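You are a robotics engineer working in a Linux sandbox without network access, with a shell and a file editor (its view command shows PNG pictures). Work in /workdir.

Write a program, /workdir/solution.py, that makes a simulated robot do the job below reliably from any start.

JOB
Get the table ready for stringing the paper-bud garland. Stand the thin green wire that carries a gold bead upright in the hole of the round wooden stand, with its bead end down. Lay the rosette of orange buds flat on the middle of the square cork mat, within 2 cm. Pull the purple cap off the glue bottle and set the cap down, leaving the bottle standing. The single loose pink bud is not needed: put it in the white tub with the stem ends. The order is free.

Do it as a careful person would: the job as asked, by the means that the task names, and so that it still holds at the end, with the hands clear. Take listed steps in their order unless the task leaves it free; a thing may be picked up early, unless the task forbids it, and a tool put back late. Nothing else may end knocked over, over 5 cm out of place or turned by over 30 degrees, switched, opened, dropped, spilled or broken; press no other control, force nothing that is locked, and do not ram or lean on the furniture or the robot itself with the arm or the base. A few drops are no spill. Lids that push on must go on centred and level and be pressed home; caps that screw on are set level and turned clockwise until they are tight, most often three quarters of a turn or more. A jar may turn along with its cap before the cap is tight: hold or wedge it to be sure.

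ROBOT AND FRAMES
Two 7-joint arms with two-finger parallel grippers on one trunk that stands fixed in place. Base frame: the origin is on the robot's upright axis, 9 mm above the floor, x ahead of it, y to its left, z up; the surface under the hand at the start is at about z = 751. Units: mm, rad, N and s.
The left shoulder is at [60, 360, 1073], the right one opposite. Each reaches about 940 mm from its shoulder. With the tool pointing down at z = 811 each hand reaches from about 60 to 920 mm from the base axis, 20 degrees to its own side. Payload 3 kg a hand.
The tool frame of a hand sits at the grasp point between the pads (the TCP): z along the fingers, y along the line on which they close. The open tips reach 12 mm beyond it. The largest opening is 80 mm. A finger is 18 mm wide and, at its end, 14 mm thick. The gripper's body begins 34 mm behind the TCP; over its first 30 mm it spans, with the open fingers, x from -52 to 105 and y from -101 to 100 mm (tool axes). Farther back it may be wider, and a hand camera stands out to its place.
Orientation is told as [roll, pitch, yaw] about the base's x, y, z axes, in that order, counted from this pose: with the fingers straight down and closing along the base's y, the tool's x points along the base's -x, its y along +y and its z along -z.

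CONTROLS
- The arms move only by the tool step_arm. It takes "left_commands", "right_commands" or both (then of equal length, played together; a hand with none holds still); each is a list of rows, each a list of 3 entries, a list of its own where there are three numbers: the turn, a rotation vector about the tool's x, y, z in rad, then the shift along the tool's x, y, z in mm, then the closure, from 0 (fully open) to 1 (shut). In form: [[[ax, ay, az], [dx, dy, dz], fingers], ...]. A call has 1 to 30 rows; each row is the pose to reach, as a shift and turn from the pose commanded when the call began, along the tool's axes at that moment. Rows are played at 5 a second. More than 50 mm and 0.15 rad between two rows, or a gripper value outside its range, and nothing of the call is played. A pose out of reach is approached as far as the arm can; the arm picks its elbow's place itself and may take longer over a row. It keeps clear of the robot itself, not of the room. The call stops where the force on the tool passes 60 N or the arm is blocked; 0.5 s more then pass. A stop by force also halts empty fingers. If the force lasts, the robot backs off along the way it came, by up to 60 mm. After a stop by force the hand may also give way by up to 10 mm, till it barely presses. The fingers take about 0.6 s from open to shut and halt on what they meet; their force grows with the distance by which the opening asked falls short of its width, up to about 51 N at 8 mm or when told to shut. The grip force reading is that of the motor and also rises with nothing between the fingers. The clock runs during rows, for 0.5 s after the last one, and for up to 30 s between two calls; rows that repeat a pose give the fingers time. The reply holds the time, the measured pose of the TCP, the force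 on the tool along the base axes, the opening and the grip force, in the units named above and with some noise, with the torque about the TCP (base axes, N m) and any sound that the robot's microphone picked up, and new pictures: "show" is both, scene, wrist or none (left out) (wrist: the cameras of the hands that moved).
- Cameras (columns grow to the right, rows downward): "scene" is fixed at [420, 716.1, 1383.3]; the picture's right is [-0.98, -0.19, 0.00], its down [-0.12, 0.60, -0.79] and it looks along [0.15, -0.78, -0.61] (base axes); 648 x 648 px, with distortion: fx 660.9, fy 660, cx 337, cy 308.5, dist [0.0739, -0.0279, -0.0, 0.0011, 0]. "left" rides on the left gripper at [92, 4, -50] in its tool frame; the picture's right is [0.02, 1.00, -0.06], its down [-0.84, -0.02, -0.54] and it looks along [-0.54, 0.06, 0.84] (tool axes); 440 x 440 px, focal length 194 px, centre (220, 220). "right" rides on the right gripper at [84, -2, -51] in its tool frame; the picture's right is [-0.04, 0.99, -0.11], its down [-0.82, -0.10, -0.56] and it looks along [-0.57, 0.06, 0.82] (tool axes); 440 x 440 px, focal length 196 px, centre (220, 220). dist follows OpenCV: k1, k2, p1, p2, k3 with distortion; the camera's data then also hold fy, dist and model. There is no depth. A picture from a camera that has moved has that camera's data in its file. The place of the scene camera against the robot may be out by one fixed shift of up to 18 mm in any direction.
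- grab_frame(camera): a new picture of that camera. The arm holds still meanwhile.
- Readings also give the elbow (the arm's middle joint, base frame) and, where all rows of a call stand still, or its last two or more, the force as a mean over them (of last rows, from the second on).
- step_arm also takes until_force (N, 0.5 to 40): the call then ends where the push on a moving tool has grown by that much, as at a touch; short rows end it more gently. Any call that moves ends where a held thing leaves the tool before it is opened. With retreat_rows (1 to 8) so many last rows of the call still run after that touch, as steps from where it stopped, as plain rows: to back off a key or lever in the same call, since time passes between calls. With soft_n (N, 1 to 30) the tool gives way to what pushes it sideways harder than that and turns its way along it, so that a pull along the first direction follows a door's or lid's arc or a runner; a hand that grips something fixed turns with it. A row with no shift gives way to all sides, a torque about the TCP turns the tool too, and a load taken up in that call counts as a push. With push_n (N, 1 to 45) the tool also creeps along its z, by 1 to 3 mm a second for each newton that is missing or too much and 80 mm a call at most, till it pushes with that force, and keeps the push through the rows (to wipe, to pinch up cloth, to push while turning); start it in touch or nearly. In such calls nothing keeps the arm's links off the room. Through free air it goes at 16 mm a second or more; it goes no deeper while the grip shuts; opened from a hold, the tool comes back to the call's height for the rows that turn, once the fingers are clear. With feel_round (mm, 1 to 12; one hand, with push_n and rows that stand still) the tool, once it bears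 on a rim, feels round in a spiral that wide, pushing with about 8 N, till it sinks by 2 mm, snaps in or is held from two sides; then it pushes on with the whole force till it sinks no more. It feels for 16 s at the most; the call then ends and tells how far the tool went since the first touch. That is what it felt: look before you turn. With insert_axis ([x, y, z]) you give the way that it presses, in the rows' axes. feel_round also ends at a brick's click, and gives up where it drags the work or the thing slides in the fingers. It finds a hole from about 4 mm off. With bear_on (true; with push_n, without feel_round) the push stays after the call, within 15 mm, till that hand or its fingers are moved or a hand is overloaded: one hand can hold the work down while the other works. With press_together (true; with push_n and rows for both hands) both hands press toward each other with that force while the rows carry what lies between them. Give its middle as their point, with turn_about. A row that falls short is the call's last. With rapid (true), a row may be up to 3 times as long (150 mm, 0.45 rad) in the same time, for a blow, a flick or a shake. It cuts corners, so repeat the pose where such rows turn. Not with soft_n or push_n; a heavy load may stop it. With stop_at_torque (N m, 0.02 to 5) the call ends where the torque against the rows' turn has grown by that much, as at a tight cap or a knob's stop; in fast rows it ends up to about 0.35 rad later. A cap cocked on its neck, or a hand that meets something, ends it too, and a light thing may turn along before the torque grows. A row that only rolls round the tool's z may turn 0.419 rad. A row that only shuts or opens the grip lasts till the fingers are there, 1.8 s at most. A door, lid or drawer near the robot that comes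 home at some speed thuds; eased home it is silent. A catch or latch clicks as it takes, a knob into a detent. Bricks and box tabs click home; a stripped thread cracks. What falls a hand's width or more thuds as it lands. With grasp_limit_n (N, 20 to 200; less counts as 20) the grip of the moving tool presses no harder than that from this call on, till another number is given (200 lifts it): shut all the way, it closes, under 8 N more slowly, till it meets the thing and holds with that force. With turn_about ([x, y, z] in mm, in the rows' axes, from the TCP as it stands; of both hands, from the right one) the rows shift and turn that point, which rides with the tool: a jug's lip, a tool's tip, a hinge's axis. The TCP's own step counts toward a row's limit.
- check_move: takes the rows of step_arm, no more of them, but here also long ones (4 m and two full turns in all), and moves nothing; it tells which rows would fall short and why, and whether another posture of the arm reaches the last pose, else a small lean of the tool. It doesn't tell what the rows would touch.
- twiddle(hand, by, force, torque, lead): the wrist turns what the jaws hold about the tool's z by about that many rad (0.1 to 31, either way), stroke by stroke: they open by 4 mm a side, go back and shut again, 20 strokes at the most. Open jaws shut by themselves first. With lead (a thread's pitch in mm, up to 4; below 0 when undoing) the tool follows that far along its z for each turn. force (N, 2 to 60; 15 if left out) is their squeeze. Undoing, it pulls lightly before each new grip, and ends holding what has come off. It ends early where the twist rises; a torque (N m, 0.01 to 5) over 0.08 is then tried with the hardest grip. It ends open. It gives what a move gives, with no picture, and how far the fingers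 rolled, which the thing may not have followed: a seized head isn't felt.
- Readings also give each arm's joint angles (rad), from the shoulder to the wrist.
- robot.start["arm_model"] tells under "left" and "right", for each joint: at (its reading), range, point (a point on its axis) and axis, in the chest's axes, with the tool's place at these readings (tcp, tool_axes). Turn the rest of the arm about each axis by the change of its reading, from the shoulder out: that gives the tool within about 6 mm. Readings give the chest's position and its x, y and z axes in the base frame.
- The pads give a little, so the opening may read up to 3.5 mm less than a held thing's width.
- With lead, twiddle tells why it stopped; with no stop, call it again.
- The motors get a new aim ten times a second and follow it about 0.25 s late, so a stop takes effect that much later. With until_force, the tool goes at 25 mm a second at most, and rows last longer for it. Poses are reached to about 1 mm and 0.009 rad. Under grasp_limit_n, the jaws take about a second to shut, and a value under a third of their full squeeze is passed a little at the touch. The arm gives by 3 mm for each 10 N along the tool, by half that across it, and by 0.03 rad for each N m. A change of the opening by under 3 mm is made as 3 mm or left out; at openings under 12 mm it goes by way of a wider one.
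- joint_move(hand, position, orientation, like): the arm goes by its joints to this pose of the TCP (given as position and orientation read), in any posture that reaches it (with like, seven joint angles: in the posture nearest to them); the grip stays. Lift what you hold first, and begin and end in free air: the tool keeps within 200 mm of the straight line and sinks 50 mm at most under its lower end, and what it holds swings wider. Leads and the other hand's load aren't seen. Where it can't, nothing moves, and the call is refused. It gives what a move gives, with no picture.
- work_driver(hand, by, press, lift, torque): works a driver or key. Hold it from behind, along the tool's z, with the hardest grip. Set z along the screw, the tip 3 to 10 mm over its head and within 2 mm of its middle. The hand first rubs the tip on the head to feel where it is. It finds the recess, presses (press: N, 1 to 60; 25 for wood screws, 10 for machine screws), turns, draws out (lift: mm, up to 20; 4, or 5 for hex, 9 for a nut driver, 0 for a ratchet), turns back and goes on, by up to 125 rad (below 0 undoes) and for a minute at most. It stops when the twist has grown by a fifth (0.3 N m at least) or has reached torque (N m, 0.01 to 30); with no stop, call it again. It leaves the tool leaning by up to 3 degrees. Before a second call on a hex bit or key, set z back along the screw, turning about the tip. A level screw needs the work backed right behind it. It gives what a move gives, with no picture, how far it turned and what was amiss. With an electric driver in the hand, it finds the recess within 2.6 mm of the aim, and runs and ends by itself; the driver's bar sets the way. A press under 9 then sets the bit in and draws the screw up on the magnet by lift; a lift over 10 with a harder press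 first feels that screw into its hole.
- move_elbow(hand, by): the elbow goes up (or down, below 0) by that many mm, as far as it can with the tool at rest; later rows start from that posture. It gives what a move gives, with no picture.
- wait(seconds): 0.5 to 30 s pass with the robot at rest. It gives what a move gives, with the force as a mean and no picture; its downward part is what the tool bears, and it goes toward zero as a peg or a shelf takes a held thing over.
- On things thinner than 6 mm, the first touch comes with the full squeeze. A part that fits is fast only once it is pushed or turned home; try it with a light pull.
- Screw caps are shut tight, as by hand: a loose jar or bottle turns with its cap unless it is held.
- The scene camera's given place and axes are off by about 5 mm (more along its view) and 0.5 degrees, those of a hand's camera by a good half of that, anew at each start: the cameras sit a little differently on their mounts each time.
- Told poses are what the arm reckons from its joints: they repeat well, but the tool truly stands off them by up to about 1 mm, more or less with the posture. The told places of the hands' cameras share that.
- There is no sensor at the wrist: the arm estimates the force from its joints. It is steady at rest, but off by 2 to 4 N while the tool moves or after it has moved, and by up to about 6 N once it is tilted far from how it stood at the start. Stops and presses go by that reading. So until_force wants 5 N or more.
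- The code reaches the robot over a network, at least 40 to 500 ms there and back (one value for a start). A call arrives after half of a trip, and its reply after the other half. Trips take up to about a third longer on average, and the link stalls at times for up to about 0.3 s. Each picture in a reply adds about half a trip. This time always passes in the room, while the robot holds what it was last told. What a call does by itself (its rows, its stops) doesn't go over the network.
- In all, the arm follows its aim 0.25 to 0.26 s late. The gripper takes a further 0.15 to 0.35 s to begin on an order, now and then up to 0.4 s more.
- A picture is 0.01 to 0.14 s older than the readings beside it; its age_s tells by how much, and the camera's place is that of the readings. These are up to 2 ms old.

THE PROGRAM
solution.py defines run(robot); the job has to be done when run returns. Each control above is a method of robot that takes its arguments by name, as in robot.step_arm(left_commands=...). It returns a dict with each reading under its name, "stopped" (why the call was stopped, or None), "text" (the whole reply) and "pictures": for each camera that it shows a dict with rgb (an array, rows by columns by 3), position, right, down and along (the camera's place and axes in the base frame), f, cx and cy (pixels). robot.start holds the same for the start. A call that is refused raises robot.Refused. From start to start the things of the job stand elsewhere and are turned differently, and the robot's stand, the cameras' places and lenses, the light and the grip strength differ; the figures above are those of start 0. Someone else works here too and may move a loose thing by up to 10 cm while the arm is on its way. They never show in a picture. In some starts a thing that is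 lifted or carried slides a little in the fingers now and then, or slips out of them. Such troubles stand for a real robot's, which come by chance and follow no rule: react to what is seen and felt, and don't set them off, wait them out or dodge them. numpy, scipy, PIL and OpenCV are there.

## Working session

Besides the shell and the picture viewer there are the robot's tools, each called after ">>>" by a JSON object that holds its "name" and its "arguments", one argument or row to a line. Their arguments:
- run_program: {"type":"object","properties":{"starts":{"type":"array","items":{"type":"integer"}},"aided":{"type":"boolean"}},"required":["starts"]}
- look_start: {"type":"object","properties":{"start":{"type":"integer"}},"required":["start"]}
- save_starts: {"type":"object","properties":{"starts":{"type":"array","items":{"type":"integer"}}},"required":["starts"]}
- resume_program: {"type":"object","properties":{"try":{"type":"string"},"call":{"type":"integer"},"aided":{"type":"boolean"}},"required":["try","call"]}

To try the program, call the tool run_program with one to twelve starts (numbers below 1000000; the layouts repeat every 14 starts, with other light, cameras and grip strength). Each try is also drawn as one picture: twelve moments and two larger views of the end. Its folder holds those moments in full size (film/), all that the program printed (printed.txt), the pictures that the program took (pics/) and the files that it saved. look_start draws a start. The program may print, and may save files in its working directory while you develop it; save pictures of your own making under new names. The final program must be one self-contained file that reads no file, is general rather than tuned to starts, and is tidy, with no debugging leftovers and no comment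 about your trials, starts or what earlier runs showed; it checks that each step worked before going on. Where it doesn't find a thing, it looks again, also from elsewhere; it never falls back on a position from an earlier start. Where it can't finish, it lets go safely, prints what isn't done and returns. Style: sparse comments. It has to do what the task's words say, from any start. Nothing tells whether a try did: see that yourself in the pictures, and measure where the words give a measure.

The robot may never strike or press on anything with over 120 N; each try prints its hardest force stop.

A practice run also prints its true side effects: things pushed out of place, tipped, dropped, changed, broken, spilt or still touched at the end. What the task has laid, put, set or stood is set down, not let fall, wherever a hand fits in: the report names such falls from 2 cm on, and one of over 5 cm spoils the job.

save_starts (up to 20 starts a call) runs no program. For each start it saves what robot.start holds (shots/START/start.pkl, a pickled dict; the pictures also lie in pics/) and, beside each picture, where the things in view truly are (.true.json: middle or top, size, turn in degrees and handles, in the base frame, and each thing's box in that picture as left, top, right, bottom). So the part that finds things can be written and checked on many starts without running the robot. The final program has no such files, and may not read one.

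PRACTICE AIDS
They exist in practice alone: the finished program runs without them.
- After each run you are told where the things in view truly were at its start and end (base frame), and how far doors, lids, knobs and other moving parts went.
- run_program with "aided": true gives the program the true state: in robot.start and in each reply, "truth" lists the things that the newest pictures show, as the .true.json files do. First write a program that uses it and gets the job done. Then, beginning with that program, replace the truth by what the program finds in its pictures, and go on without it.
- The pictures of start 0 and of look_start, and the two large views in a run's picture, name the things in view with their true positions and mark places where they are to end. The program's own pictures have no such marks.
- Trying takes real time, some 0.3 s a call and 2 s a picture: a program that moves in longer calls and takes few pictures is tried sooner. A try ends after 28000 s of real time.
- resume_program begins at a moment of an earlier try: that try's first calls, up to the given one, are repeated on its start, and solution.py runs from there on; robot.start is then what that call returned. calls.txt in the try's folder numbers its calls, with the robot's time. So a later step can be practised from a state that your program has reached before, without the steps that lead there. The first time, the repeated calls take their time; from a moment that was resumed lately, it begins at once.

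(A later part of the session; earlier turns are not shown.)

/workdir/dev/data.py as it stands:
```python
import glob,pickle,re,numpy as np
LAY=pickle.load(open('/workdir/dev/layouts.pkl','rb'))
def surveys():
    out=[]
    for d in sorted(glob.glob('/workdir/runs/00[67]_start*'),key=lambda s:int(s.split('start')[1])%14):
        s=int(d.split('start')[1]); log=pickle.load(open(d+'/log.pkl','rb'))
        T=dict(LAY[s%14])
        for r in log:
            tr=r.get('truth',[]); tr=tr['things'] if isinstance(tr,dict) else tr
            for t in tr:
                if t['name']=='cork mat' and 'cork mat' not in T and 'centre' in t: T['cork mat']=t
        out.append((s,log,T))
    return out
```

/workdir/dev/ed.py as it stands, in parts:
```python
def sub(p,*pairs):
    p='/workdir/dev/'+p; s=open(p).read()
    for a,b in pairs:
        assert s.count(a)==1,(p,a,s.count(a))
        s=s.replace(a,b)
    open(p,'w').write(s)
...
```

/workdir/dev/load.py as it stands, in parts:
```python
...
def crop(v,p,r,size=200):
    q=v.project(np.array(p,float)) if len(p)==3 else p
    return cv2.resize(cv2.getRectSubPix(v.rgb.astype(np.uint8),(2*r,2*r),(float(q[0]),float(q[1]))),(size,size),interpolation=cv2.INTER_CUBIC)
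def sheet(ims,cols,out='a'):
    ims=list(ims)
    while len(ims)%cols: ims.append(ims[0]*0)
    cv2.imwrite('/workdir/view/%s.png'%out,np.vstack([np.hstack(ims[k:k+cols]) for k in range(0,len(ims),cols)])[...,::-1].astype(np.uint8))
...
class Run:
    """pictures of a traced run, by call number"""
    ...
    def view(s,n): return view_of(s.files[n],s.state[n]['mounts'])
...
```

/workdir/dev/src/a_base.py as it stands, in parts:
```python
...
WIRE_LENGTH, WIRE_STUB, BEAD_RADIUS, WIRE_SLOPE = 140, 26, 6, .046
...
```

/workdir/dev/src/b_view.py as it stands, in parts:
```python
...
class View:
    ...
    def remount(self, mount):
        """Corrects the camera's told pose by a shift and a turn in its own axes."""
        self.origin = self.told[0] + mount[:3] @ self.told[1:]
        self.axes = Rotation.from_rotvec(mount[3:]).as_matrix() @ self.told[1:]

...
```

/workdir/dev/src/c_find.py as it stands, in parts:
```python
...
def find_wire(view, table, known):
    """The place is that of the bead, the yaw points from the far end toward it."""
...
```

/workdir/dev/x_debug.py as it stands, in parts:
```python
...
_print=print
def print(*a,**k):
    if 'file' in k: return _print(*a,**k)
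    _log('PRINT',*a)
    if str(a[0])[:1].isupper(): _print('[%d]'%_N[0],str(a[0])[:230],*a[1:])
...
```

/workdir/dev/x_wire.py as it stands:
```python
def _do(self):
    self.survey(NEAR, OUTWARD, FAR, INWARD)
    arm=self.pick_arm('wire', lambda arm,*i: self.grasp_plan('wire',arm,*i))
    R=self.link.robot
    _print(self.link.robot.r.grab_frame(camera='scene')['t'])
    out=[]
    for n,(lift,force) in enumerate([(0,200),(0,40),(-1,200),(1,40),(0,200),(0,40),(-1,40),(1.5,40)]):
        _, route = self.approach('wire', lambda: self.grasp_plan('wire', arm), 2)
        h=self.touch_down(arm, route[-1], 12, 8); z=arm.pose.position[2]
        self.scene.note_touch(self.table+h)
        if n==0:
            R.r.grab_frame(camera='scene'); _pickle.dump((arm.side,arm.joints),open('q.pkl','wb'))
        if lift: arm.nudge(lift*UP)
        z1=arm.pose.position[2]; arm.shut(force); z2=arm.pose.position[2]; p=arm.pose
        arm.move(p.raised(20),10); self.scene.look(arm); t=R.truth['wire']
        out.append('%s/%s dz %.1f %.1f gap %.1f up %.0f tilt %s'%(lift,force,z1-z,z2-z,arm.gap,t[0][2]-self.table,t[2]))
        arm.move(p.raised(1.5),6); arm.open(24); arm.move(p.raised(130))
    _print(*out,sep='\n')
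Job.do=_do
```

```bash
cd /workdir && cat dev/src/c_find.py dev/src/f_scene.py
```

```text
# ---------------------------------------------------------------- finding the things

@dataclass
class Thing:
    kind: str
    xy: np.ndarray
    yaw: float = 0.
    base: float = 0.
    score: float = 1.
    view: View = field(default=None, repr=False)

    def covers(self, xy, size):
        return (abs((xy - self.xy) @ turn('z', self.yaw)[:2, :2]) < np.divide(size, 2)).all(-1)


def bed(view, xy, known):
    """The height and the colour of what a small thing would lie on at that place."""
    if 'tub' in known and known['tub'].covers(xy, np.subtract(TUB_SIZE, 8)):
        return TUB_FLOOR, np.maximum(view.pale, view.blue)
    if 'mat' in known and known['mat'].covers(xy, MAT_SIDE + 6):
        return MAT_TOP, np.maximum(view.warm, view.blue)
    return 0, view.blue


def corner_yaw(view, xy, z, folds, radius):
    cover = view.read(view.solid, at(xy + circles(radius + np.array([-4, 0, 4]), 72), z)).mean(0)
    return -np.degrees(np.angle(np.fft.fft(cover)[folds])) / folds


def last_known(kind, known):
    return [(known[kind].xy, known[kind].yaw)] if kind in known else []


def find_mat(view, table, known):
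    shape, z = np.vstack([slab((MAT_SIDE, MAT_SIDE), height) for height in (0, MAT_TOP)]), table + MAT_TOP
    guesses = [(xy, corner_yaw(view, xy, z, 4, 58) + 45) for xy in view.islands(z, 40, 62)]
    for xy, yaw in guesses + last_known('mat', known):
        if view.read(view.warm, at(xy + circles((33, 40)), z)).mean() > .45:
            xy, yaw, score = view.fit([(shape, view.solid)], xy, table, yaw)
            yield Thing('mat', xy, yaw, 0, score)


def find_tub(view, table, known):
    shape, z = np.vstack([slab(TUB_SIZE, TUB_TOP, 12), slab(np.subtract(TUB_SIZE, 22), 0, 12)]), table + TUB_TOP
    guesses = [(xy, corner_yaw(view, xy, z, 2, 66) + 90) for xy in view.islands(z - 8, 42, 74)]
    for xy, yaw in guesses + last_known('tub', known):
        if view.read(view.pale, at(xy + circles((15, 25, 35)), z)).mean() > .5:
            xy, yaw, score = view.fit([(shape, view.solid)], xy, table, yaw, (18, 14, 8, 4, 3))
            yield Thing('tub', xy, yaw, 0, score)


def find_stand(view, table, known):
    shape = lathe(((STAND_RADIUS, 0), (STAND_RADIUS, STAND_TOP)))
    for xy in view.islands(table + STAND_TOP / 2, 28, 48) + [xy for xy, _ in last_known('stand', known)]:
        xy, _, score = view.fit([(shape, view.solid)], xy, table)
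        top = at(xy + circles((10, 16, 22, 28)), table + STAND_TOP)
        light = view.read(view.light, top)
        plain = np.mean(abs(light - np.median(light)) < .25 * np.median(light))
        yield Thing('stand', xy, 0, 0, score * ramp(plain, .4, .8) * (.7 + .3 * view.read(view.warm, top).mean()))


def find_bottle(view, table, known):
    for top, height in ((COLLAR_PROFILE + CAP_PROFILE, 103), (COLLAR_PROFILE, 96)):
        parts = [(lathe(BODY_PROFILE), view.solid), (lathe(top), view.purple)]
        for middle, _ in view.spots(view.purple, table + height, 100, 1200):
            xy, _, score = view.fit(parts, view.on_plane(middle, table + height), table, reaches=(8, 5, 3))
            yield Thing('bottle', xy, 0, 0, score)


def find_cap(view, table, known):
    """A cap that is off its bottle; the yaw is along it if it lies."""
    for middle, pixels in view.spots(view.purple, table + 7, 60, 420):
        base, ground = bed(view, view.on_plane(middle, table + 7), known)
        z = table + base + 7
        xy, spread = view.on_plane(middle, z), np.cov(view.on_plane(pixels, z).T)
        around = view.read(ground, at(xy + circles((18, 22)), z)).mean()
        if 'bottle' in known:
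            axis = at(known['bottle'].xy, table) + np.outer(np.arange(0, BOTTLE_TOP, 8), UP) - view.origin
            around *= norm(np.cross(axis, view.ray(middle))).min() > BOTTLE_RADIUS + 2
        yield Thing('cap', xy, bearing(np.linalg.eigh(spread)[1][:, 1]), base, ramp(around, .4, .85))


def find_rosette(view, table, known):
    """The yaw points along one of its eight buds."""
    green = cv2.GaussianBlur(view.read(view.green, at(GRID.xy, table + 6)), (0, 0), 9 / GRID.step)
    square = np.stack(np.meshgrid(*[np.linspace(-1, 1, 9)] * 2), -1).reshape(-1, 2)
    for cells in blobs((green >= cv2.dilate(green, disc(5))) & (green > .06)):
        xy = GRID.corner + GRID.step * cells.mean(0)
        base, ground = bed(view, xy, known)
        z = table + base + ROSETTE_TOP / 2
        if view.read(ground, at(xy + circles((34, 38)), z)).mean() < .3:
            continue
        for span in (7, 1.6):
            places = xy + span * square
            red, _, blue = view.read(view.rgb, at(places[:, None, None] + circles((11, 14, 17, 21, 23, 25), 64), z)).T
            rings = (red - blue)[:, 3:].mean(1) - (red + blue)[:, :3].mean(1)
            waves = np.fft.fft(rings, axis=0)[8] / 64
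            best = abs(waves).argmax()
            xy = places[best]
        yaw = -np.degrees(np.angle(waves[best])) / 8
        orange = view.read(view.warm, at(xy + np.multiply.outer((21.5, 23.5), heading(yaw + np.arange(8) * 45)), z))
        around = view.read(ground, at(xy + circles((32, 36)), z)).mean()
        even = abs(waves[best]) / (rings[:, best].std() + 5)
        yield Thing('rosette', xy, yaw, base, ramp(orange.mean(), .15, .5) * ramp(around, .3, .7) * ramp(even, .2, .5))


def apart_from_rosette(xy, known):
    return 'rosette' not in known or norm(xy - known['rosette'].xy) > ROSETTE_RADIUS + 6


def find_bud(view, table, known):
    """The place is that of the head, the yaw points along the stem."""
    yaws = np.arange(0, 360, 4.)
    for middle, _ in view.spots(view.pink, table + BUD_RADIUS, 8, 160):
        base, ground = bed(view, view.on_plane(middle, table + BUD_RADIUS), known)
        z = table + base + BUD_RADIUS
        xy = view.on_plane(middle, z)
        colours = view.read(view.rgb, at(xy + circles((1, 9, 11, 13, 15, 17, 19, 21), len(yaws)), z))
        red, green, blue = colours.transpose(2, 0, 1) / (colours.max(-1) + 10)
        magenta, stem = (red + blue) / 2 - green, (green - np.maximum(red, blue))[1:].mean(0)
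        head = magenta[0].mean() - np.percentile(magenta[1], 85)
        stem -= np.maximum(np.roll(stem, 8), np.roll(stem, -8))
        yaw = bearing(np.maximum(stem - .6 * stem.max(), 0) @ heading(yaws))
        around = view.read(ground, at(xy + circles((11, 15, 20)), z)).mean()
        score = ramp(head, .04, .14) * ramp(stem.max(), .04, .12) * ramp(around, .5, .8)
        score *= ramp(view.read(view.warm, at(xy + circles((.5, 2)), z)).mean(), .7, .3)
        yield Thing('bud', xy, yaw, base, score * apart_from_rosette(xy, known))


def find_wire(view, table, known):
    """The place is that of the bead, the yaw points from the far end toward it."""
    z, yaws = table + BEAD_RADIUS, np.arange(0, 360, .5)
    run = np.arange(12, WIRE_LENGTH - WIRE_STUB - 6, 2.)
    heights = z - run[:, None] * WIRE_SLOPE
    for middle, _ in view.spots(view.solid, z, 35, 230):
        xy = view.on_plane(middle, z)
        line, side = xy - circles(run, len(yaws)), heading(yaws + 90) * (1.5 + 1.7 * view.pixel_size(at(xy, z)))
        left, centre, right = (view.read(view.rgb[..., 2], at(line + k * side, heights)) for k in (-1, 0, 1))
        dips = np.clip((np.minimum(left, right) - centre) / (centre + 40), -.1, .15).mean(0)
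        dips = ndimage.gaussian_filter1d(dips - np.median(dips), 1, mode='wrap')
        best = dips.argmax()
        around = view.read(view.blue, at(xy + circles((11, 15)), z)).mean()
        along = view.read(view.blue, at(line[:25, best] + [[side[best]], [-side[best]]], z)).mean()
        gold = view.read(view.warm, at(xy + circles((1, 3)), z)).mean()
        score = ramp(dips[best], .008, .035) * ramp(around, .5, .85) * ramp(along, .4, .8) * ramp(gold, 0, .2)
        yield Thing('wire', xy, yaws[best], 0, score * apart_from_rosette(xy, known))


def find_hole(view, table, stand):
    """The pixel of the dark spot in the middle of the stand, or None."""
    ticks = np.arange(-12, 12.1, .3)
    points = at(stand.xy + np.stack(np.meshgrid(ticks, ticks), -1), table + STAND_TOP)
    light = view.read(view.light, points)
    dark = cv2.GaussianBlur(1 - light / max(np.median(light), 1), (0, 0), 3)
    dark[norm(points[..., :2] - stand.xy) > 8] = 0
    if dark.max() < .08:
        return None
    labels = ndimage.label(dark > .55 * dark.max())[0]
    weights = (dark - .55 * dark.max()) * (labels == labels.flat[dark.argmax()])
    return view.project(np.average(points.reshape(-1, 3), 0, weights.ravel()))


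def find_tip(view, tip, direction):
    """The pixel at which the held wire ends, looked for round the place where it should, or None."""
    end, inner = view.project(np.array([tip, tip - 10 * direction]))
    along = unit(end - inner)
    across = along[::-1] * [1, -1]
    pixels = end + np.arange(-26, 22, .25)[:, None, None] * along + np.arange(-6, 6.1, .25)[:, None] * across
    left, centre, right = (sample(view.rgb[..., 2], pixels + k * across) for k in (-3, 0, 3))
    dips = np.maximum(1 - (centre + 10) / (np.minimum(left, right) + 10), 0)
    column = ndimage.gaussian_filter1d(dips.mean(0), 2).argmax()
    dips = ndimage.gaussian_filter1d(dips[:, max(column - 3, 0):column + 4].max(1), 1.5)
    depth, last = np.percentile(dips, 75), None
    for _ in range(2):
        last = np.cumsum(dips - depth / 2).argmax()
        depth = np.median(dips[max(last - 28, 0):max(last - 6, 1)])
    return pixels[last, column] if depth > .1 and 12 < last < len(dips) - 6 else None


@dataclass
class Kind:
    finder: callable
    outline: np.ndarray
    height: int
    margin: int = 2
    symmetry: int = 0
    middle: float = None


KINDS = {
    'mat': Kind(find_mat, slab((MAT_SIDE, MAT_SIDE), 0)[:, :2], MAT_TOP + 1, symmetry=90, middle=MAT_TOP / 2),
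    'tub': Kind(find_tub, slab(TUB_SIZE, 0, 12)[:, :2], TUB_TOP + 2, symmetry=180),
    'stand': Kind(find_stand, circles(STAND_RADIUS)[0], STAND_TOP + 2, middle=STAND_TOP / 2),
    'bottle': Kind(find_bottle, circles(BOTTLE_RADIUS)[0], BOTTLE_TOP + 8, margin=8),
    'rosette': Kind(find_rosette, circles(ROSETTE_RADIUS)[0], 15, symmetry=45, middle=ROSETTE_TOP / 2),
    'bud': Kind(find_bud, np.array([[-3., 0], [26, 0]]), 9, margin=5, symmetry=360, middle=BUD_RADIUS),
    'wire': Kind(find_wire, np.array([[WIRE_STUB, 0.], [WIRE_STUB - WIRE_LENGTH, 0]]), 13, 6, 360, BEAD_RADIUS),
    'cap': Kind(find_cap, circles(10)[0], CAP_LENGTH + 2),
    'standing wire': Kind(None, circles(8)[0], WIRE_LENGTH + 20, margin=8),
}


# ---------------------------------------------------------------- keeping track of the table

# Where the left hand looks from: x, y, height over the table, yaw, lean. The right hand mirrors it.
NEAR, FAR = (520, 190, 270, 0, -20), (720, 170, 350, 0, -5)
OUTWARD, INWARD = (600, 210, 250, 70, -15), (600, 180, 250, -85, -10)
CLOSE_IN, OUTER, FAR_INWARD = (400, 170, 230, 0, -20), (560, 400, 260, 0, -10), (740, 170, 340, -50, -5)
PARKED = (400, 430, 320, 0, 0)


class Scene:
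    """The height of the table and the places of the things, as the hands' cameras show them."""

    def __init__(self, link, arms):
        self.link, self.arms = link, arms
        self.table, self.felt = ROUGH_TABLE_HEIGHT, False
        self.mounts = {arm.side: np.zeros(6) for arm in arms}
        self.marks, self.things, self.ground = [], {}, None
        self.seen, self.placed = set(), set()
        self.sought = ['mat', 'tub', 'stand', 'bottle', 'rosette', 'bud', 'wire']

    def station(self, arm, x, y, height, yaw, lean):
        return tool((x, y * arm.outward, self.table + height), yaw * arm.outward, lean)

    def look(self, arm):
        picture = self.link.robot.grab_frame(camera=arm.side)['pictures'][arm.side]
        return View(picture, arm.side, self.mounts[arm.side])

    def go_both(self, station):
        goals = {arm: self.station(arm, *station) for arm in self.arms}
        count = max(len(arm.line(goal, 45)) for arm, goal in goals.items())
        rows = {arm: arm.line(goal, 45, count) for arm, goal in goals.items()}
        stopped = self.link.play({arm: r + r[-1:] for arm, r in rows.items()})
        if stopped:
            raise Trouble(f'the hands {stopped}')

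    def survey(self, stations):
        """Looks over the whole table with both hands and leaves them parked."""
        views = []
        for station in stations:
            self.go_both(station)
            views += [self.look(arm) for arm in self.arms]
        self.go_both(PARKED)
        if not self.marks:
            self.marks = [(s.kind, s.view, s.view.project(at(s.xy, self.table + KINDS[kind].middle)))
                          for kind in self.sought if KINDS[kind].middle
                          for s in self.sightings(kind, views) if s.score > .75]
            self.calibrate()
            for view in views:
                view.remount(self.mounts[view.side])
        self.seen = {kind for kind in self.sought if self.locate(kind, views)}
        self.ground = Ground(views, self.table, [self.things[kind] for kind in self.seen])

    def calibrate(self):
        """Finds how the cameras sit on their brackets and the height of the table, from the things seen by both."""
        kinds = sorted({kind for kind, _, _ in self.marks})
        places = [np.median([view.on_plane(pixel, self.table + KINDS[k].middle)
                             for k, view, pixel in self.marks if k == kind], 0) for kind in kinds]

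        def misfit(guess):
            mounts, table = dict(zip(self.mounts, guess[:12].reshape(2, 6) * MOUNT_SPREAD)), guess[12]
            places = dict(zip(kinds, guess[13:].reshape(-1, 2)))
            for view in {view for _, view, _ in self.marks}:
                view.remount(mounts[view.side])
            errors = [view.project(at(places[kind], table + KINDS[kind].middle)) - pixel
                      for kind, view, pixel in self.marks]
            return np.r_[np.ravel(errors) / .4, guess[:12], (table - self.table) / (.2 if self.felt else 30)]

        best = least_squares(misfit, np.r_[np.zeros(12), self.table, np.ravel(places)], loss='soft_l1', f_scale=1.5).x
        self.mounts = dict(zip(self.mounts, best[:12].reshape(2, 6) * MOUNT_SPREAD))
        if not self.felt:
            self.table = best[12]

    def note_touch(self, height):
        if not self.felt or abs(height - self.table) < 3:
            first, self.table, self.felt = not self.felt, height, True
            if first:
                self.calibrate()

    def sightings(self, kind, views, within=np.inf):
        """The sightings, one from each picture, of the place that the pictures support best."""
        centre = self.things[kind].xy if kind in self.things else np.zeros(2)
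        found = [replace(s, view=view) for view in views for s in KINDS[kind].finder(view, self.table, self.things)
                 if s.score > .3 and norm(s.xy - centre) < within]
        found.sort(key=lambda s: s.score)
        groups = [list({s.view: s for s in found if norm(s.xy - lead.xy) < 25}.values())
                  for lead in found if lead.score > .45]
        return max(groups, key=lambda group: sum(s.score ** 3 for s in group), default=[])

    def is_at(self, kind, xy):
        return kind in self.things and norm(self.things[kind].xy - xy) < 25

    def locate(self, kind, views, within=np.inf):
        group = self.sightings(kind, views, within)
        strayed = group and kind in self.placed and not self.is_at(kind, group[0].xy)
        if not group or len(views) > 1 and sum(s.score for s in group) < (1.5 if strayed else .75):
            return None
        weights = [s.score ** 3 / s.view.pixel_size(at(s.xy, self.table)) ** 2 for s in group]
        best = group[np.argmax(weights)]
        self.things[kind] = replace(best, xy=np.average([s.xy for s in group], 0, weights))
        return self.things[kind]

    def check(self, kind, arm):
        """Finds the thing anew from where the hand is, and notices if the bottle has been moved."""
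        view = self.look(arm)
        if kind != 'bottle' and 'bottle' in self.things:
            for bottle in self.sightings('bottle', [view], 150):
                if bottle.score > .6 and norm(bottle.xy - self.things['bottle'].xy) > 12:
                    self.things['bottle'] = bottle
        return self.locate(kind, [view], 150)

    def obstacles(self, *ignored):
        things = [thing for thing in self.things.values() if thing.kind not in ignored]
        if 'wire' in self.placed:
            things.append(replace(self.things['stand'], kind='standing wire'))
        return Obstacles(self.ground, self.table, things)

    def free_spots(self, obstacles, radius, step=5):
        """Places on the cloth with that much room round them, and how much they have."""
        room = obstacles.room[::step, ::step]
        return GRID.xy[::step, ::step][room > radius], room[room > radius]
```

```bash
cd /workdir && cat dev/src/e_plan.py dev/load.py dev/ed.py dev/tr.sh dev/mk.py
```

```text
# ---------------------------------------------------------------- what is in the way

LEVELS = np.array([0, 7, 14, 24, 36, 70, 110, 160, 220, 290])
CLUTTER_HEIGHT = 36


def footprint(thing, margin):
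    points = KINDS[thing.kind].outline @ turn('z', thing.yaw)[:2, :2].T + thing.xy
    points = (points[:, None] + circles(margin, 12)).reshape(-1, 2)
    return cv2.convexHull(np.rint(GRID.cells(points)).astype(np.int32))


class Ground:
    """The clutter besides the known things. Where a picture shows the cloth, the air in front of it is empty."""

    def __init__(self, views, table, things):
        self.empty = np.array([np.max([view.read(view.blue, at(GRID.xy, table + level)) for view in views], 0) > .5
                               for level in LEVELS])
        cloth = max(blobs(cv2.erode(self.empty[0].astype(np.uint8), disc(1))), key=len, default=None)
        if cloth is None:
            raise Trouble('the table is not to be seen')
        top = cv2.fillConvexPoly(np.zeros(GRID.xy.shape[:2], np.uint8), cv2.convexHull(cloth.astype(np.int32)), 1)
        self.inset = cv2.distanceTransform(top, cv2.DIST_L2, 5) * GRID.step
        patches = ndimage.label(~self.empty[0])[0]
        self.empty |= np.isin(patches, patches[top == 0]) & (self.inset < 45) & (norm(GRID.xy) < 600)
        heights = np.where(self.empty.any(0), LEVELS[self.empty.argmax(0)], CLUTTER_HEIGHT)
        self.heights = heights.clip(0, CLUTTER_HEIGHT).astype(np.uint8)
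        for thing in things:
            cv2.fillConvexPoly(self.heights, footprint(thing, 14), 0)


class Obstacles:
    """A height map of the clutter and of some of the known things."""

    def __init__(self, ground, table, things):
        self.table, self.empty = table, ground.empty
        heights = ground.heights.copy()
        for thing in sorted(things, key=lambda thing: KINDS[thing.kind].height):
            kind = KINDS[thing.kind]
            cv2.fillConvexPoly(heights, footprint(thing, kind.margin), int(kind.height + thing.base))
        self.room = cv2.distanceTransform((heights == 0).astype(np.uint8), cv2.DIST_L2, 5) * GRID.step
        self.room = np.minimum(self.room, ground.inset - 30)
        self.near = cv2.dilate(heights, disc(2)).astype(float)
        self.wide = cv2.dilate(heights, disc(7)).astype(float)

    def body_hazard(self, points):
        """A cost for each set of points; infinite where they would strike something."""
        z = points[..., 2] - self.table
        level = np.searchsorted(LEVELS, z).clip(0, len(LEVELS) - 1)
        unseen = (z > CLUTTER_HEIGHT) & (z < LEVELS[-1]) & ~GRID.read(self.empty, points, level)
        cost = 60 * (z < GRID.read(self.wide, points) + 12).mean(-1) + 6 * unseen.mean(-1)
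        return np.where((z < GRID.read(self.near, points) + 4).any(-1), np.inf, cost)

    def tip_hazard(self, points):
        """The same for fingers and what they hold, which may come down to the table and close to low things."""
        z = points[..., 2] - self.table
        near, wide = GRID.read(self.near, points), GRID.read(self.wide, points)
        scraping = (near > 0) & (z < near)
        cost = 10 * scraping.any(-1) + 100 * scraping.mean(-1) + 6 * ((wide > 0) & (z < wide)).mean(-1)
        return np.where((scraping & (near > CLUTTER_HEIGHT)).any(-1) | (z < -8).any(-1), np.inf, cost)

    def hand_hazard(self, poses, tips):
        return self.body_hazard(poses.place(HAND_POINTS)) + self.tip_hazard(poses.place(tips))

    def highest(self, start, end, radius):
        """The height of what lies along a straight way of that half width."""
        way = np.linspace(start, end, int(norm(end - start) / 6) + 2)
        return GRID.read(self.near, way[:, None, None] + circles((0, radius / 2, radius), 16)).max()


@dataclass
class Leg:
    """One arm's part in each of a number of options: the poses to go through, first to last."""
    arm: Arm
    routes: list
    obstacles: Obstacles
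    opening: float

    def rate(self, poses):
        """The cost and the postures for each of these routes."""
        chain, (count, length) = self.arm.chain, poses.position.shape[:2]
        index = np.repeat(np.arange(count), len(SEEDS))
        joints, reached = chain.inverse(poses[index, -1], np.tile(SEEDS, (count, 1)))
        cost, postures = np.where(reached, 0., np.inf), np.repeat(joints[:, None], length, 1)
        for k in reversed(range(length)):
            live = np.flatnonzero(np.isfinite(cost))
            if not len(live):
                break
            later = postures[live, min(k + 1, length - 1)]
            joints, reached = chain.inverse(poses[index[live], k], later, 22)
            postures[live, k] = joints
            jump = abs(joints - later).max(1)
            cost[live] += np.where(reached & (jump < 1.2), chain.strain(joints) / length + 8 * jump ** 2, np.inf)
            cost[live] += self.obstacles.body_hazard(chain.link_points(joints))
        cost += .7 * abs(postures[:, 0] - self.arm.joints).sum(1)
        best = cost.reshape(count, -1).argmin(1) + np.arange(count) * len(SEEDS)
        return cost[best], postures[best]


@dataclass
class Plan:
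    cost: float
    option: int
    legs: tuple
    starts: list

    @property
    def arm(self):
        return self.legs[0].arm

    @property
    def route(self):
        return self.legs[0].routes[self.option]


def choose(costs, *legs):
    """The cheapest option that all the arms can go through, or None."""
    costs = np.array(costs, float)
    if not len(costs):
        return None
    poses = [stack(leg.routes) for leg in legs]
    for leg, pose in zip(legs, poses):
        costs += leg.obstacles.hand_hazard(pose, finger_points(leg.opening)).sum(1)
        costs[(norm(pose.backed(207).position - leg.arm.chain.shoulder) > 815).any(1)] = np.inf
    order = [k for k in np.argsort(costs) if np.isfinite(costs[k])][:120]
    best = None
    for first in range(0, len(order), 20):
        batch = order[first:first + 20]
        if best and best.cost < costs[batch[0]] + 12:
            break
        rated = [leg.rate(pose[batch]) for leg, pose in zip(legs, poses)]
        totals = costs[batch] + sum(cost for cost, _ in rated)
        k = totals.argmin()
        if totals[k] < (best.cost if best else np.inf):
            best = Plan(totals[k], batch[k], legs, [postures[k, 0] for _, postures in rated])
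    return best


def cheapest(plans):
    return min(filter(None, plans), key=lambda plan: plan.cost, default=None)


def way_round(arm, goal, obstacles, tips, other, floor):
    """A clear path in joint space to the posture, going over at the floor's height or above, or None."""
    chain, ends = arm.chain, np.array([arm.joints, goal])
    poses = chain.forward(ends)[0]
    neighbour = cKDTree(other.outline())
    for height in floor + np.array([0, 40, 90, 150, 220, 300]):
        lift = np.maximum(obstacles.table + height - poses.position[:, 2], 0)
        raised, reached = chain.inverse(poses.moved(np.outer(lift, UP)), ends, 25)
        raised = np.where((reached & (lift > 0))[:, None], raised, ends)
        stops = [ends[0], *raised, ends[1]]
        joints = np.vstack([np.linspace(a, b, int(abs(a - b).max() / .006) + 2) for a, b in zip(stops, stops[1:])])
        path = chain.forward(joints)[0]
        underway = np.minimum(norm(path.position - poses.position[0]), norm(path.position - poses.position[1])) > 15
        checked = np.flatnonzero(underway)[::4]
        if not len(checked):
            return path
        body = np.concatenate([path[checked].place(HAND_POINTS), chain.link_points(joints[checked])], 1)
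        ahead = path[checked].place(tips)
        if (np.isfinite(obstacles.body_hazard(body)).all() and (obstacles.tip_hazard(ahead) < 10).all()
                and ahead[..., 2].min() > min(obstacles.table + 4, poses.place(tips)[..., 2].min())
                and neighbour.query(body[:, ::3], distance_upper_bound=20)[0].min() > 20):
            return path
    return None
import sys,glob,types; sys.path.insert(0,'/workdir/dev')
from data import *
def build():
    return ''.join(open(f).read() for f in sorted(glob.glob('/workdir/dev/src/*.py')))
_m=types.ModuleType('sol'); sys.modules['sol']=_m
exec(compile(build(),'/workdir/solution.py','exec'),_m.__dict__)
globals().update({k:v for k,v in _m.__dict__.items() if not k.startswith('__')})
sol=_m
import json,os
np.set_printoptions(precision=2,suppress=True,linewidth=170)
def picture(path):
    d=json.load(open(path[:-4]+'.json')); d['rgb']=cv2.imread(path)[...,::-1].copy(); return d
def view_of(path,mounts=None):
    side='left' if 'left' in os.path.basename(path) else 'right'
    v=View(picture(path),side,np.zeros(6) if mounts is None else np.array(mounts[side])); v.name=os.path.basename(path)[:-4]; return v
def run_dir(tag): return sorted(glob.glob('/workdir/runs/'+tag))[0]
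def views_of(tag,mounts=None):
    return [view_of(f,mounts) for f in sorted(glob.glob(run_dir(tag)+'/pics/*.png')) if 'scene' not in f and '/000_' not in f]
def crop(v,p,r,size=200):
    q=v.project(np.array(p,float)) if len(p)==3 else p
    return cv2.resize(cv2.getRectSubPix(v.rgb.astype(np.uint8),(2*r,2*r),(float(q[0]),float(q[1]))),(size,size),interpolation=cv2.INTER_CUBIC)
def sheet(ims,cols,out='a'):
    ims=list(ims)
    while len(ims)%cols: ims.append(ims[0]*0)
    cv2.imwrite('/workdir/view/%s.png'%out,np.vstack([np.hstack(ims[k:k+cols]) for k in range(0,len(ims),cols)])[...,::-1].astype(np.uint8))
import pickle as _pk
class Run:
    """pictures of a traced run, by call number"""
    def __init__(s,tag):
        s.dir=run_dir(tag); s.state=_pk.load(open(s.dir+'/state.pkl','rb'))
        files=sorted(f for f in glob.glob(s.dir+'/pics/*.png') if '/000_' not in f)
        s.files=dict(zip(sorted(s.state),files))
    def view(s,n): return view_of(s.files[n],s.state[n]['mounts'])
    def pose(s,n,side):
        r=s.state[n]['readings']
        return Pose(np.array(r[side+'_position']),Rotation.from_euler('xyz',r[side+'_orientation']).as_matrix()@FINGERS_DOWN)
    def things(s,n): return {k:Thing(**v) for k,v in s.state[n]['things'].items()}
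def sub(p,*pairs):
    p='/workdir/dev/'+p; s=open(p).read()
    for a,b in pairs:
        assert s.count(a)==1,(p,a,s.count(a))
        s=s.replace(a,b)
    open(p,'w').write(s)
def between(p,a,b,new):
    p='/workdir/dev/'+p; s=open(p).read(); i=s.index(a); k=s.index(b,i) if b else len(s)
    open(p,'w').write(s[:i]+new+s[k:])
#!/bin/bash
# tr.sh tag from to : part of a trace
awk -F'[][ ]+' -v a=$2 -v b=$3 '$2>=a && $2<=b' /workdir/runs/$1*/trace.txt | sed -E 's/np.int64\(([0-9]+)\)/\1/; s/ +/ /g; s/; the commanded pose is now the measured one//; s/\{.until_force.: /{uf /; s/\{.grasp_limit_n.: /{gl /; s/grab_frame \{.camera.: /pic /; s/^\[ ?([0-9]+) [0-9]+\]/\1/' | cut -c1-${4:-170}
import sys,glob
src=''.join(open(f).read() for f in sorted(glob.glob('/workdir/dev/src/*.py')))
for t in sys.argv[1:]:
    if t!='final': src+='\n\n'+open('/workdir/dev/'+t+'.py').read()
open('/workdir/solution.py','w').write(src)
print(len(src.splitlines()),'lines')
```

>>> {"name": "run_program", "arguments": {
  "starts": [5,9],
  "aided": true
}}

```text
start 5: the program crashed; ended at 25 s after 14 calls; force stops 0; side effects: none; picture: runs/018_start5/film.png
truly, at the start (base frame, mm): garland wire middle [403.0, 131.0, 772.0], turned -84.0 degrees; wire stand middle [585.0, -78.0, 782.0], turned -19.0 degrees; bud rosette middle [356.0, 35.0, 772.0], turned 160.0 degrees; cork mat top [617.0, 85.0, 774.0], turned -73.0 degrees; glue bottle middle [493.0, -19.0, 830.0], turned -78.0 degrees; dyed paper bud middle [522.0, 290.0, 770.0], turned -30.0 degrees; white tub middle [649.0, 270.0, 784.0], turned -87.0 degrees; glue cap middle [493.0, -19.0, 884.0], turned -78.0 degrees; awl middle [550.0, -246.0, 775.0], turned -88.0 degrees; desk fan vanes middle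 [948.0, -179.0, 959.0], turned to 0.0 degrees (shut 0.0, open 180.0); bud rosette middle [798.0, -141.0, 776.0], turned -67.0 degrees; bud rosette middle [791.0, -75.0, 776.0], turned -84.0 degrees; steel tray middle [824.0, -105.0, 775.0], turned -84.0 degrees; bud rosette middle [850.0, -70.0, 776.0], turned -50.0 degrees; cork mat middle [617.0, 85.0, 771.0], turned -70.0 degrees; desk fan speed dial middle [940.0, -174.0, 815.0], turned to 0.0 degrees (shut 0.0, open 120.0)
truly, at the end (base frame, mm): garland wire middle [403.0, 131.0, 772.0], turned -84.0 degrees; wire stand middle [585.0, -78.0, 782.0], turned -19.0 degrees; bud rosette middle [356.0, 35.0, 772.0], turned 160.0 degrees; cork mat top [617.0, 85.0, 774.0], turned -73.0 degrees; glue bottle middle [493.0, -19.0, 830.0], turned -78.0 degrees; dyed paper bud middle [522.0, 290.0, 770.0], turned -30.0 degrees; white tub middle [649.0, 270.0, 784.0], turned -87.0 degrees; awl middle [550.0, -246.0, 775.0], turned -88.0 degrees
truly, parts that move: desk fan vanes turns from 0 (shut) to 180 (open) degrees: 0 at the start, 0 to 0 on the way, 0 at the end; desk fan speed dial turns from 0 (shut) to 120 (open) degrees: 0 at the start, 0 to 0 on the way, 0 at the end
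Traceback (most recent call last):
  File "solution.py", line 1590, in run
    try: j.do()
         ~~~~^^
  File "solution.py", line 1599, in _do
    _print(self.link.robot.r.grab_frame(camera='scene')['t'])
           ~~~~~~~~~~~~~~~~~~~~~~~~~~~~~~~~~~~~~~~~~~~~^^^^^
KeyError: 't'

start 9: the program crashed; ended at 20 s after 13 calls; force stops 0; side effects: none; picture: runs/018_start9/film.png
truly, at the start (base frame, mm): garland wire middle [455.0, 17.0, 764.0], turned -107.0 degrees; wire stand middle [604.0, -267.0, 774.0], turned -1.0 degrees; bud rosette middle [420.0, -132.0, 764.0], turned -96.0 degrees; cork mat top [630.0, -95.0, 766.0], turned -99.0 degrees; glue bottle middle [520.0, -74.0, 822.0], turned 98.0 degrees; dyed paper bud middle [553.0, 314.0, 763.0], turned 89.0 degrees; white tub middle [675.0, 89.0, 776.0], turned -70.0 degrees; glue cap middle [520.0, -74.0, 876.0], turned 98.0 degrees; awl middle [562.0, -418.0, 767.0], turned -95.0 degrees; desk fan vanes middle [916.0, -408.0, 951.0], turned to 0.0 degrees (shut 0.0, open 180.0); bud rosette middle [782.0, -274.0, 768.0], turned -95.0 degrees; bud rosette middle [777.0, -340.0, 768.0], turned -78.0 degrees; cork mat middle [630.0, -95.0, 763.0], turned -96.0 degrees; steel tray middle [809.0, -310.0, 767.0], turned -95.0 degrees; medium-stemmed paper bud middle [751.0, 236.0, 768.0], turned 54.0 degrees; bud rosette middle [842.0, -281.0, 768.0], turned -61.0 degrees
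truly, at the end (base frame, mm): garland wire middle [455.0, 17.0, 764.0], turned -107.0 degrees; wire stand middle [604.0, -267.0, 774.0], turned -1.0 degrees; bud rosette middle [420.0, -132.0, 764.0], turned -96.0 degrees; cork mat top [630.0, -95.0, 766.0], turned -99.0 degrees; glue bottle middle [520.0, -74.0, 822.0], turned 98.0 degrees; dyed paper bud middle [553.0, 314.0, 763.0], turned 89.0 degrees; white tub middle [675.0, 89.0, 776.0], turned -70.0 degrees; awl middle [562.0, -418.0, 767.0], turned -95.0 degrees; steel dish middle [680.0, 451.0, 773.0], turned -95.0 degrees; glue cap middle [520.0, -74.0, 876.0], turned 98.0 degrees
truly, parts that move: desk fan vanes turns from 0 (shut) to 180 (open) degrees: 0 at the start, 0 to 0 on the way, 0 at the end
Traceback (most recent call last):
  File "solution.py", line 1590, in run
    try: j.do()
         ~~~~^^
  File "solution.py", line 1597, in _do
    arm=self.pick_arm('wire', lambda arm,*i: self.grasp_plan('wire',arm,*i))
  File "solution.py", line 1218, in pick_arm
    raise Trouble(f'no hand can bring the {kind} to its place')
<run_path>.Trouble: no hand can bring the wire to its place
```

```bash
cd /workdir && dev/tr.sh 018_start9 10 20 200
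```

```text
10 l 13 [ 600.1 180.2 1005.3] gap 80.0 0.1 F [ 0.3 0.6 -1.7] q [ 0.1 0.2 0.3 2. -0.2 1. -1. ] 
10 r 13 [ 600.1 -180.6 1005.5] gap 80.0 0.0 F [0.6 0.4 0.1] q [ 0.1 0.2 0.3 2. -0.2 1.1 -1. ] 
11 pic 'left'}
12 pic 'right'}
13 l 13 [ 398.8 429.8 1074.1] gap 80.0 0.1 F [-1.9 0.4 -3. ] q [-0.3 -0.6 0.1 2.7 0. 1.1 -0.2] 
13 r 13 [ 400. -429.4 1075.6] gap 80.0 0.1 F [ 1. -0.4 -0.2] q [-0.3 -0.6 0. 2.7 0. 1.1 -0.2] 
13 < locate mat ([630.1, -94.7], 83.8, 0, 1.0) (0.2s)
13 < locate tub ([675.2, 89.3], 110.3, 0, 1.0) (0.6s)
13 < locate stand ([604.1, -266.3], 0.0, 0, 1.0) (0.6s)
13 < locate bottle ([521.1, -73.9], 0.0, 0, 0.87) (0.2s)
13 < locate rosette ([419.2, -131.6], -4.4, 0, 1.0) (0.4s)
13 < locate bud ([554.0, 302.2], 88.6, 0, 1.0) (0.2s)
13 < locate wire ([494.9, 5.2], 163.0, 0, 0.96) (0.1s)
13 < grasp_plan wire left None (0.0s)
13 < grasp_plan wire left wire None (0.0s)
13 < grasp_plan wire right None (0.0s)
13 < grasp_plan wire right wire None (0.0s)
13 < grasp_plan wire left bottle None (0.0s)
13 < grasp_plan wire left wire bottle None (0.0s)
13 < grasp_plan wire right bottle None (0.0s)
13 < grasp_plan wire right wire bottle None (0.0s)
13 table 761.4091969837233 {'left': array([ 1.8, 0.4, -2.4, 0. , 0. , -0. ]), 'right': array([ 3.5, 0.7, 1.8, -0. , 0. , -0. ])}
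```

```bash
cd /workdir && cat dev/offline.py && cat > /tmp/t.py <<'E'
import sys; sys.path.insert(0,'/workdir/dev')
from load import *
R=Run('018_start9')
for n in R.files:
    v=R.view(n); v.remount(np.array({'left':[1.8,.4,-2.4,0,0,0],'right':[3.5,.7,1.8,0,0,0]}[v.side]))
    print(n,[(t.xy.round(1).tolist(),t.yaw,round(t.score,2)) for t in find_wire(v,761,{}) if t.score>.2])
sheet([crop(R.view(n),(480,10,765),90,360) for n in R.files],4)
E
python /tmp/t.py
```

```text
import sys; sys.path.insert(0,'/workdir/dev')
from load import *
import pickle,os
F={'cork mat':'mat','white tub':'tub','wire stand':'stand','glue bottle':'bottle','bud rosette':'rosette','dyed paper bud':'bud','garland wire':'wire'}
def things_of(T):
    out={}
    for n,k in F.items():
        t=T[n]; c=np.array(t['centre'][:2]); yaw=t['yaw']
        if k=='wire': yaw+=90; c=c+43*heading(yaw)
        if k=='bud': c=c-11*heading(yaw)
        out[k]=Thing(k,c,yaw)
    return out
def _grounds():
    f='/workdir/dev/grounds.pkl'
    if not os.path.exists(f):
        out={}
        for s,log,T in surveys():
            V=[View(p,c,np.zeros(6)) for r in log for c,p in r['pictures'].items() if c!='scene']
            out[s%14]=(T,Ground(V,T['white tub']['foot_top_z'][0],things_of(T).values()).__dict__)
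        pickle.dump(out,open(f,'wb'))
    return pickle.load(open(f,'rb'))
G=_grounds()
def job(lay):
    T,g=G[lay]
    class Rb: start=pickle.load(open('/workdir/shots/%d/start.pkl'%lay,'rb'))
    j=Job(Rb); sc=j.scene; sc.table=T['white tub']['foot_top_z'][0]; sc.ground=Ground.__new__(Ground); sc.ground.__dict__.update(g)
    sc.things.update(things_of(T))
    for a in j.arms:
        P=sc.station(a,*PARKED); Rb.start[a.side+'_joint angles']=a.chain.solve(P,HOME_JOINTS); Rb.start[a.side+'_position']=P.position
    return j
def show(p): return '   -  ' if not p else '%s%5.0f'%(p.arm.side[0],p.cost)
if __name__=='__main__':
    for lay in range(14):
        j=job(lay); out=[]
        for k in('bud','rosette'): out+=[k[:3]]+[show(j.grasp_plan(k,a)) for a in j.arms]
        out+=['mat']+[show(j.laying_plan(a,'mat','rosette')) for a in j.arms]
        j.things['rosette'].xy=j.things['mat'].xy
        out+=['wire']+[show(j.grasp_plan('wire',a)) for a in j.arms]+['nb']+[show(j.grasp_plan('wire',a,'bottle')) for a in j.arms]
        out+=['thr']+[show(j.threading_plan(a,WIRE_TIP,'wire')) for a in j.arms]
        out+=['cap',show(j.uncapping_plan([j.things['bottle'].xy],[0]))]
        print('%2d'%lay,*out)
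2 [([494.6, 5.1], np.float64(342.5), np.float32(1.0))]
3 [([495.4, 6.6], np.float64(344.0), np.float32(1.0))]
5 [([494.3, 4.1], np.float64(342.0), np.float32(1.0))]
6 [([494.7, 3.6], np.float64(163.5), np.float32(0.96))]
8 []
9 []
11 [([495.6, 6.7], np.float64(342.5), np.float32(1.0))]
12 []
```

View /workdir/view/a.png

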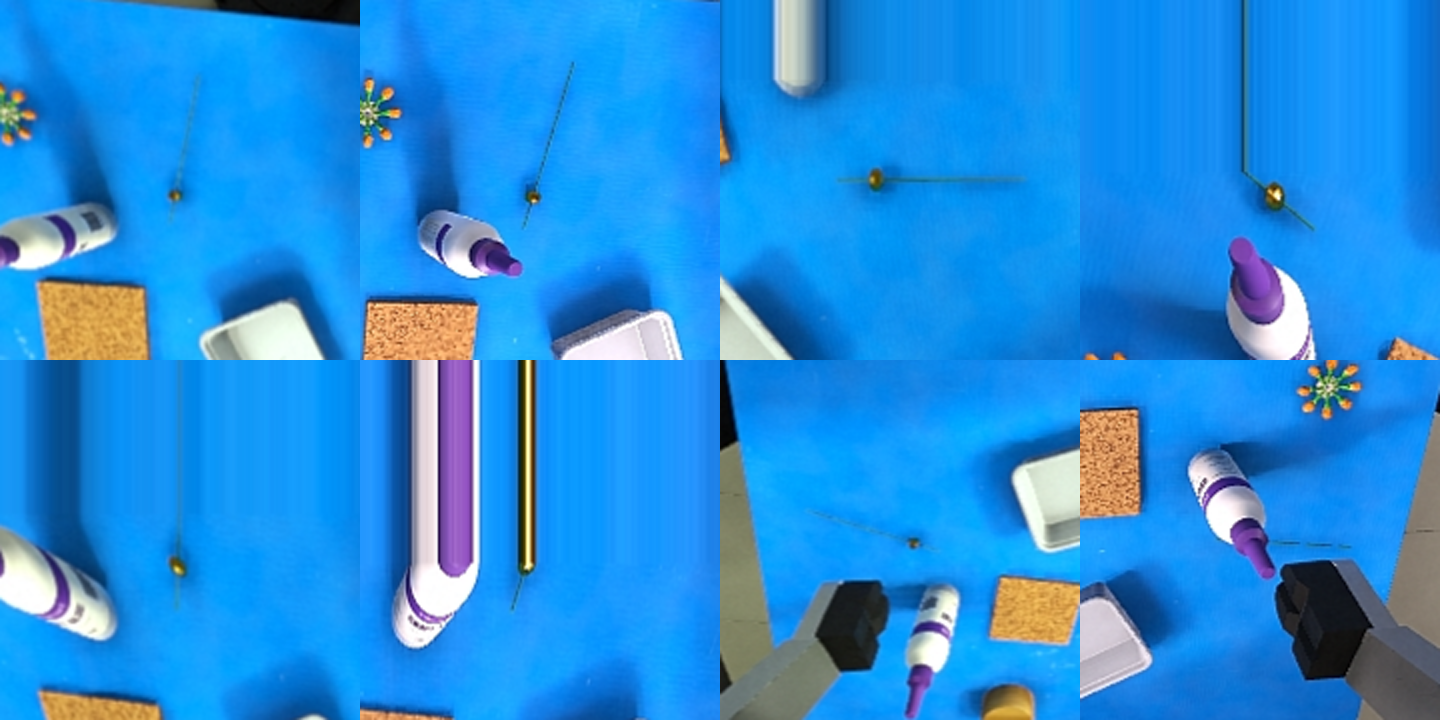

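```bash
cd /workdir && cat > /tmp/e.py <<'E'
import sys; sys.path.insert(0,'/workdir/dev')
from ed import *
sub('src/c_find.py',("run = np.arange(12, WIRE_LENGTH - WIRE_STUB - 6, 2.)","run = np.arange(WIRE_STUB + 4, WIRE_LENGTH - WIRE_STUB - 6, 2.)"),("line[:25, best]","line[:16, best]"))
sub('x_wire.py',("    _print(self.link.robot.r.grab_frame(camera='scene')['t'])\n",""))
E
python /tmp/e.py; python /tmp/t.py; python dev/ev1.py 2>&1 | tail -12; python dev/mk.py x_debug x_wire
```

```text
2 [([494.6, 5.1], np.float64(342.5), np.float32(1.0))]
3 [([495.4, 6.6], np.float64(344.0), np.float32(1.0))]
5 [([494.3, 4.1], np.float64(342.0), np.float32(1.0))]
6 [([494.7, 3.6], np.float64(124.0), np.float32(0.47))]
8 []
9 []
11 [([495.6, 6.7], np.float64(342.5), np.float32(1.0))]
12 []
  3  -- 99 99 99 -- -- -- 99 []
 18  -- 99 99 99  0  0 -- 99 []
  5   0 99 99 99 -- -- -- 99 []
  6  -- 80 99 99 -- -- -- 99 []
  7  -- 39 99 99 -- -- -- -- []
  8   0 26 99 99 -- -- -- 41 []
  9  51 99 99 99  3 12 99 99 []
 24  99 99 99 99 74  0 11 99 []
 11  -- 99 99 99 -- -- -- 99 []
 12  -- 99 99 99  5 33 -- 99 []
 13  -- -- 99 99 -- -- -- -- []
time/view 0.012
1612 lines
```

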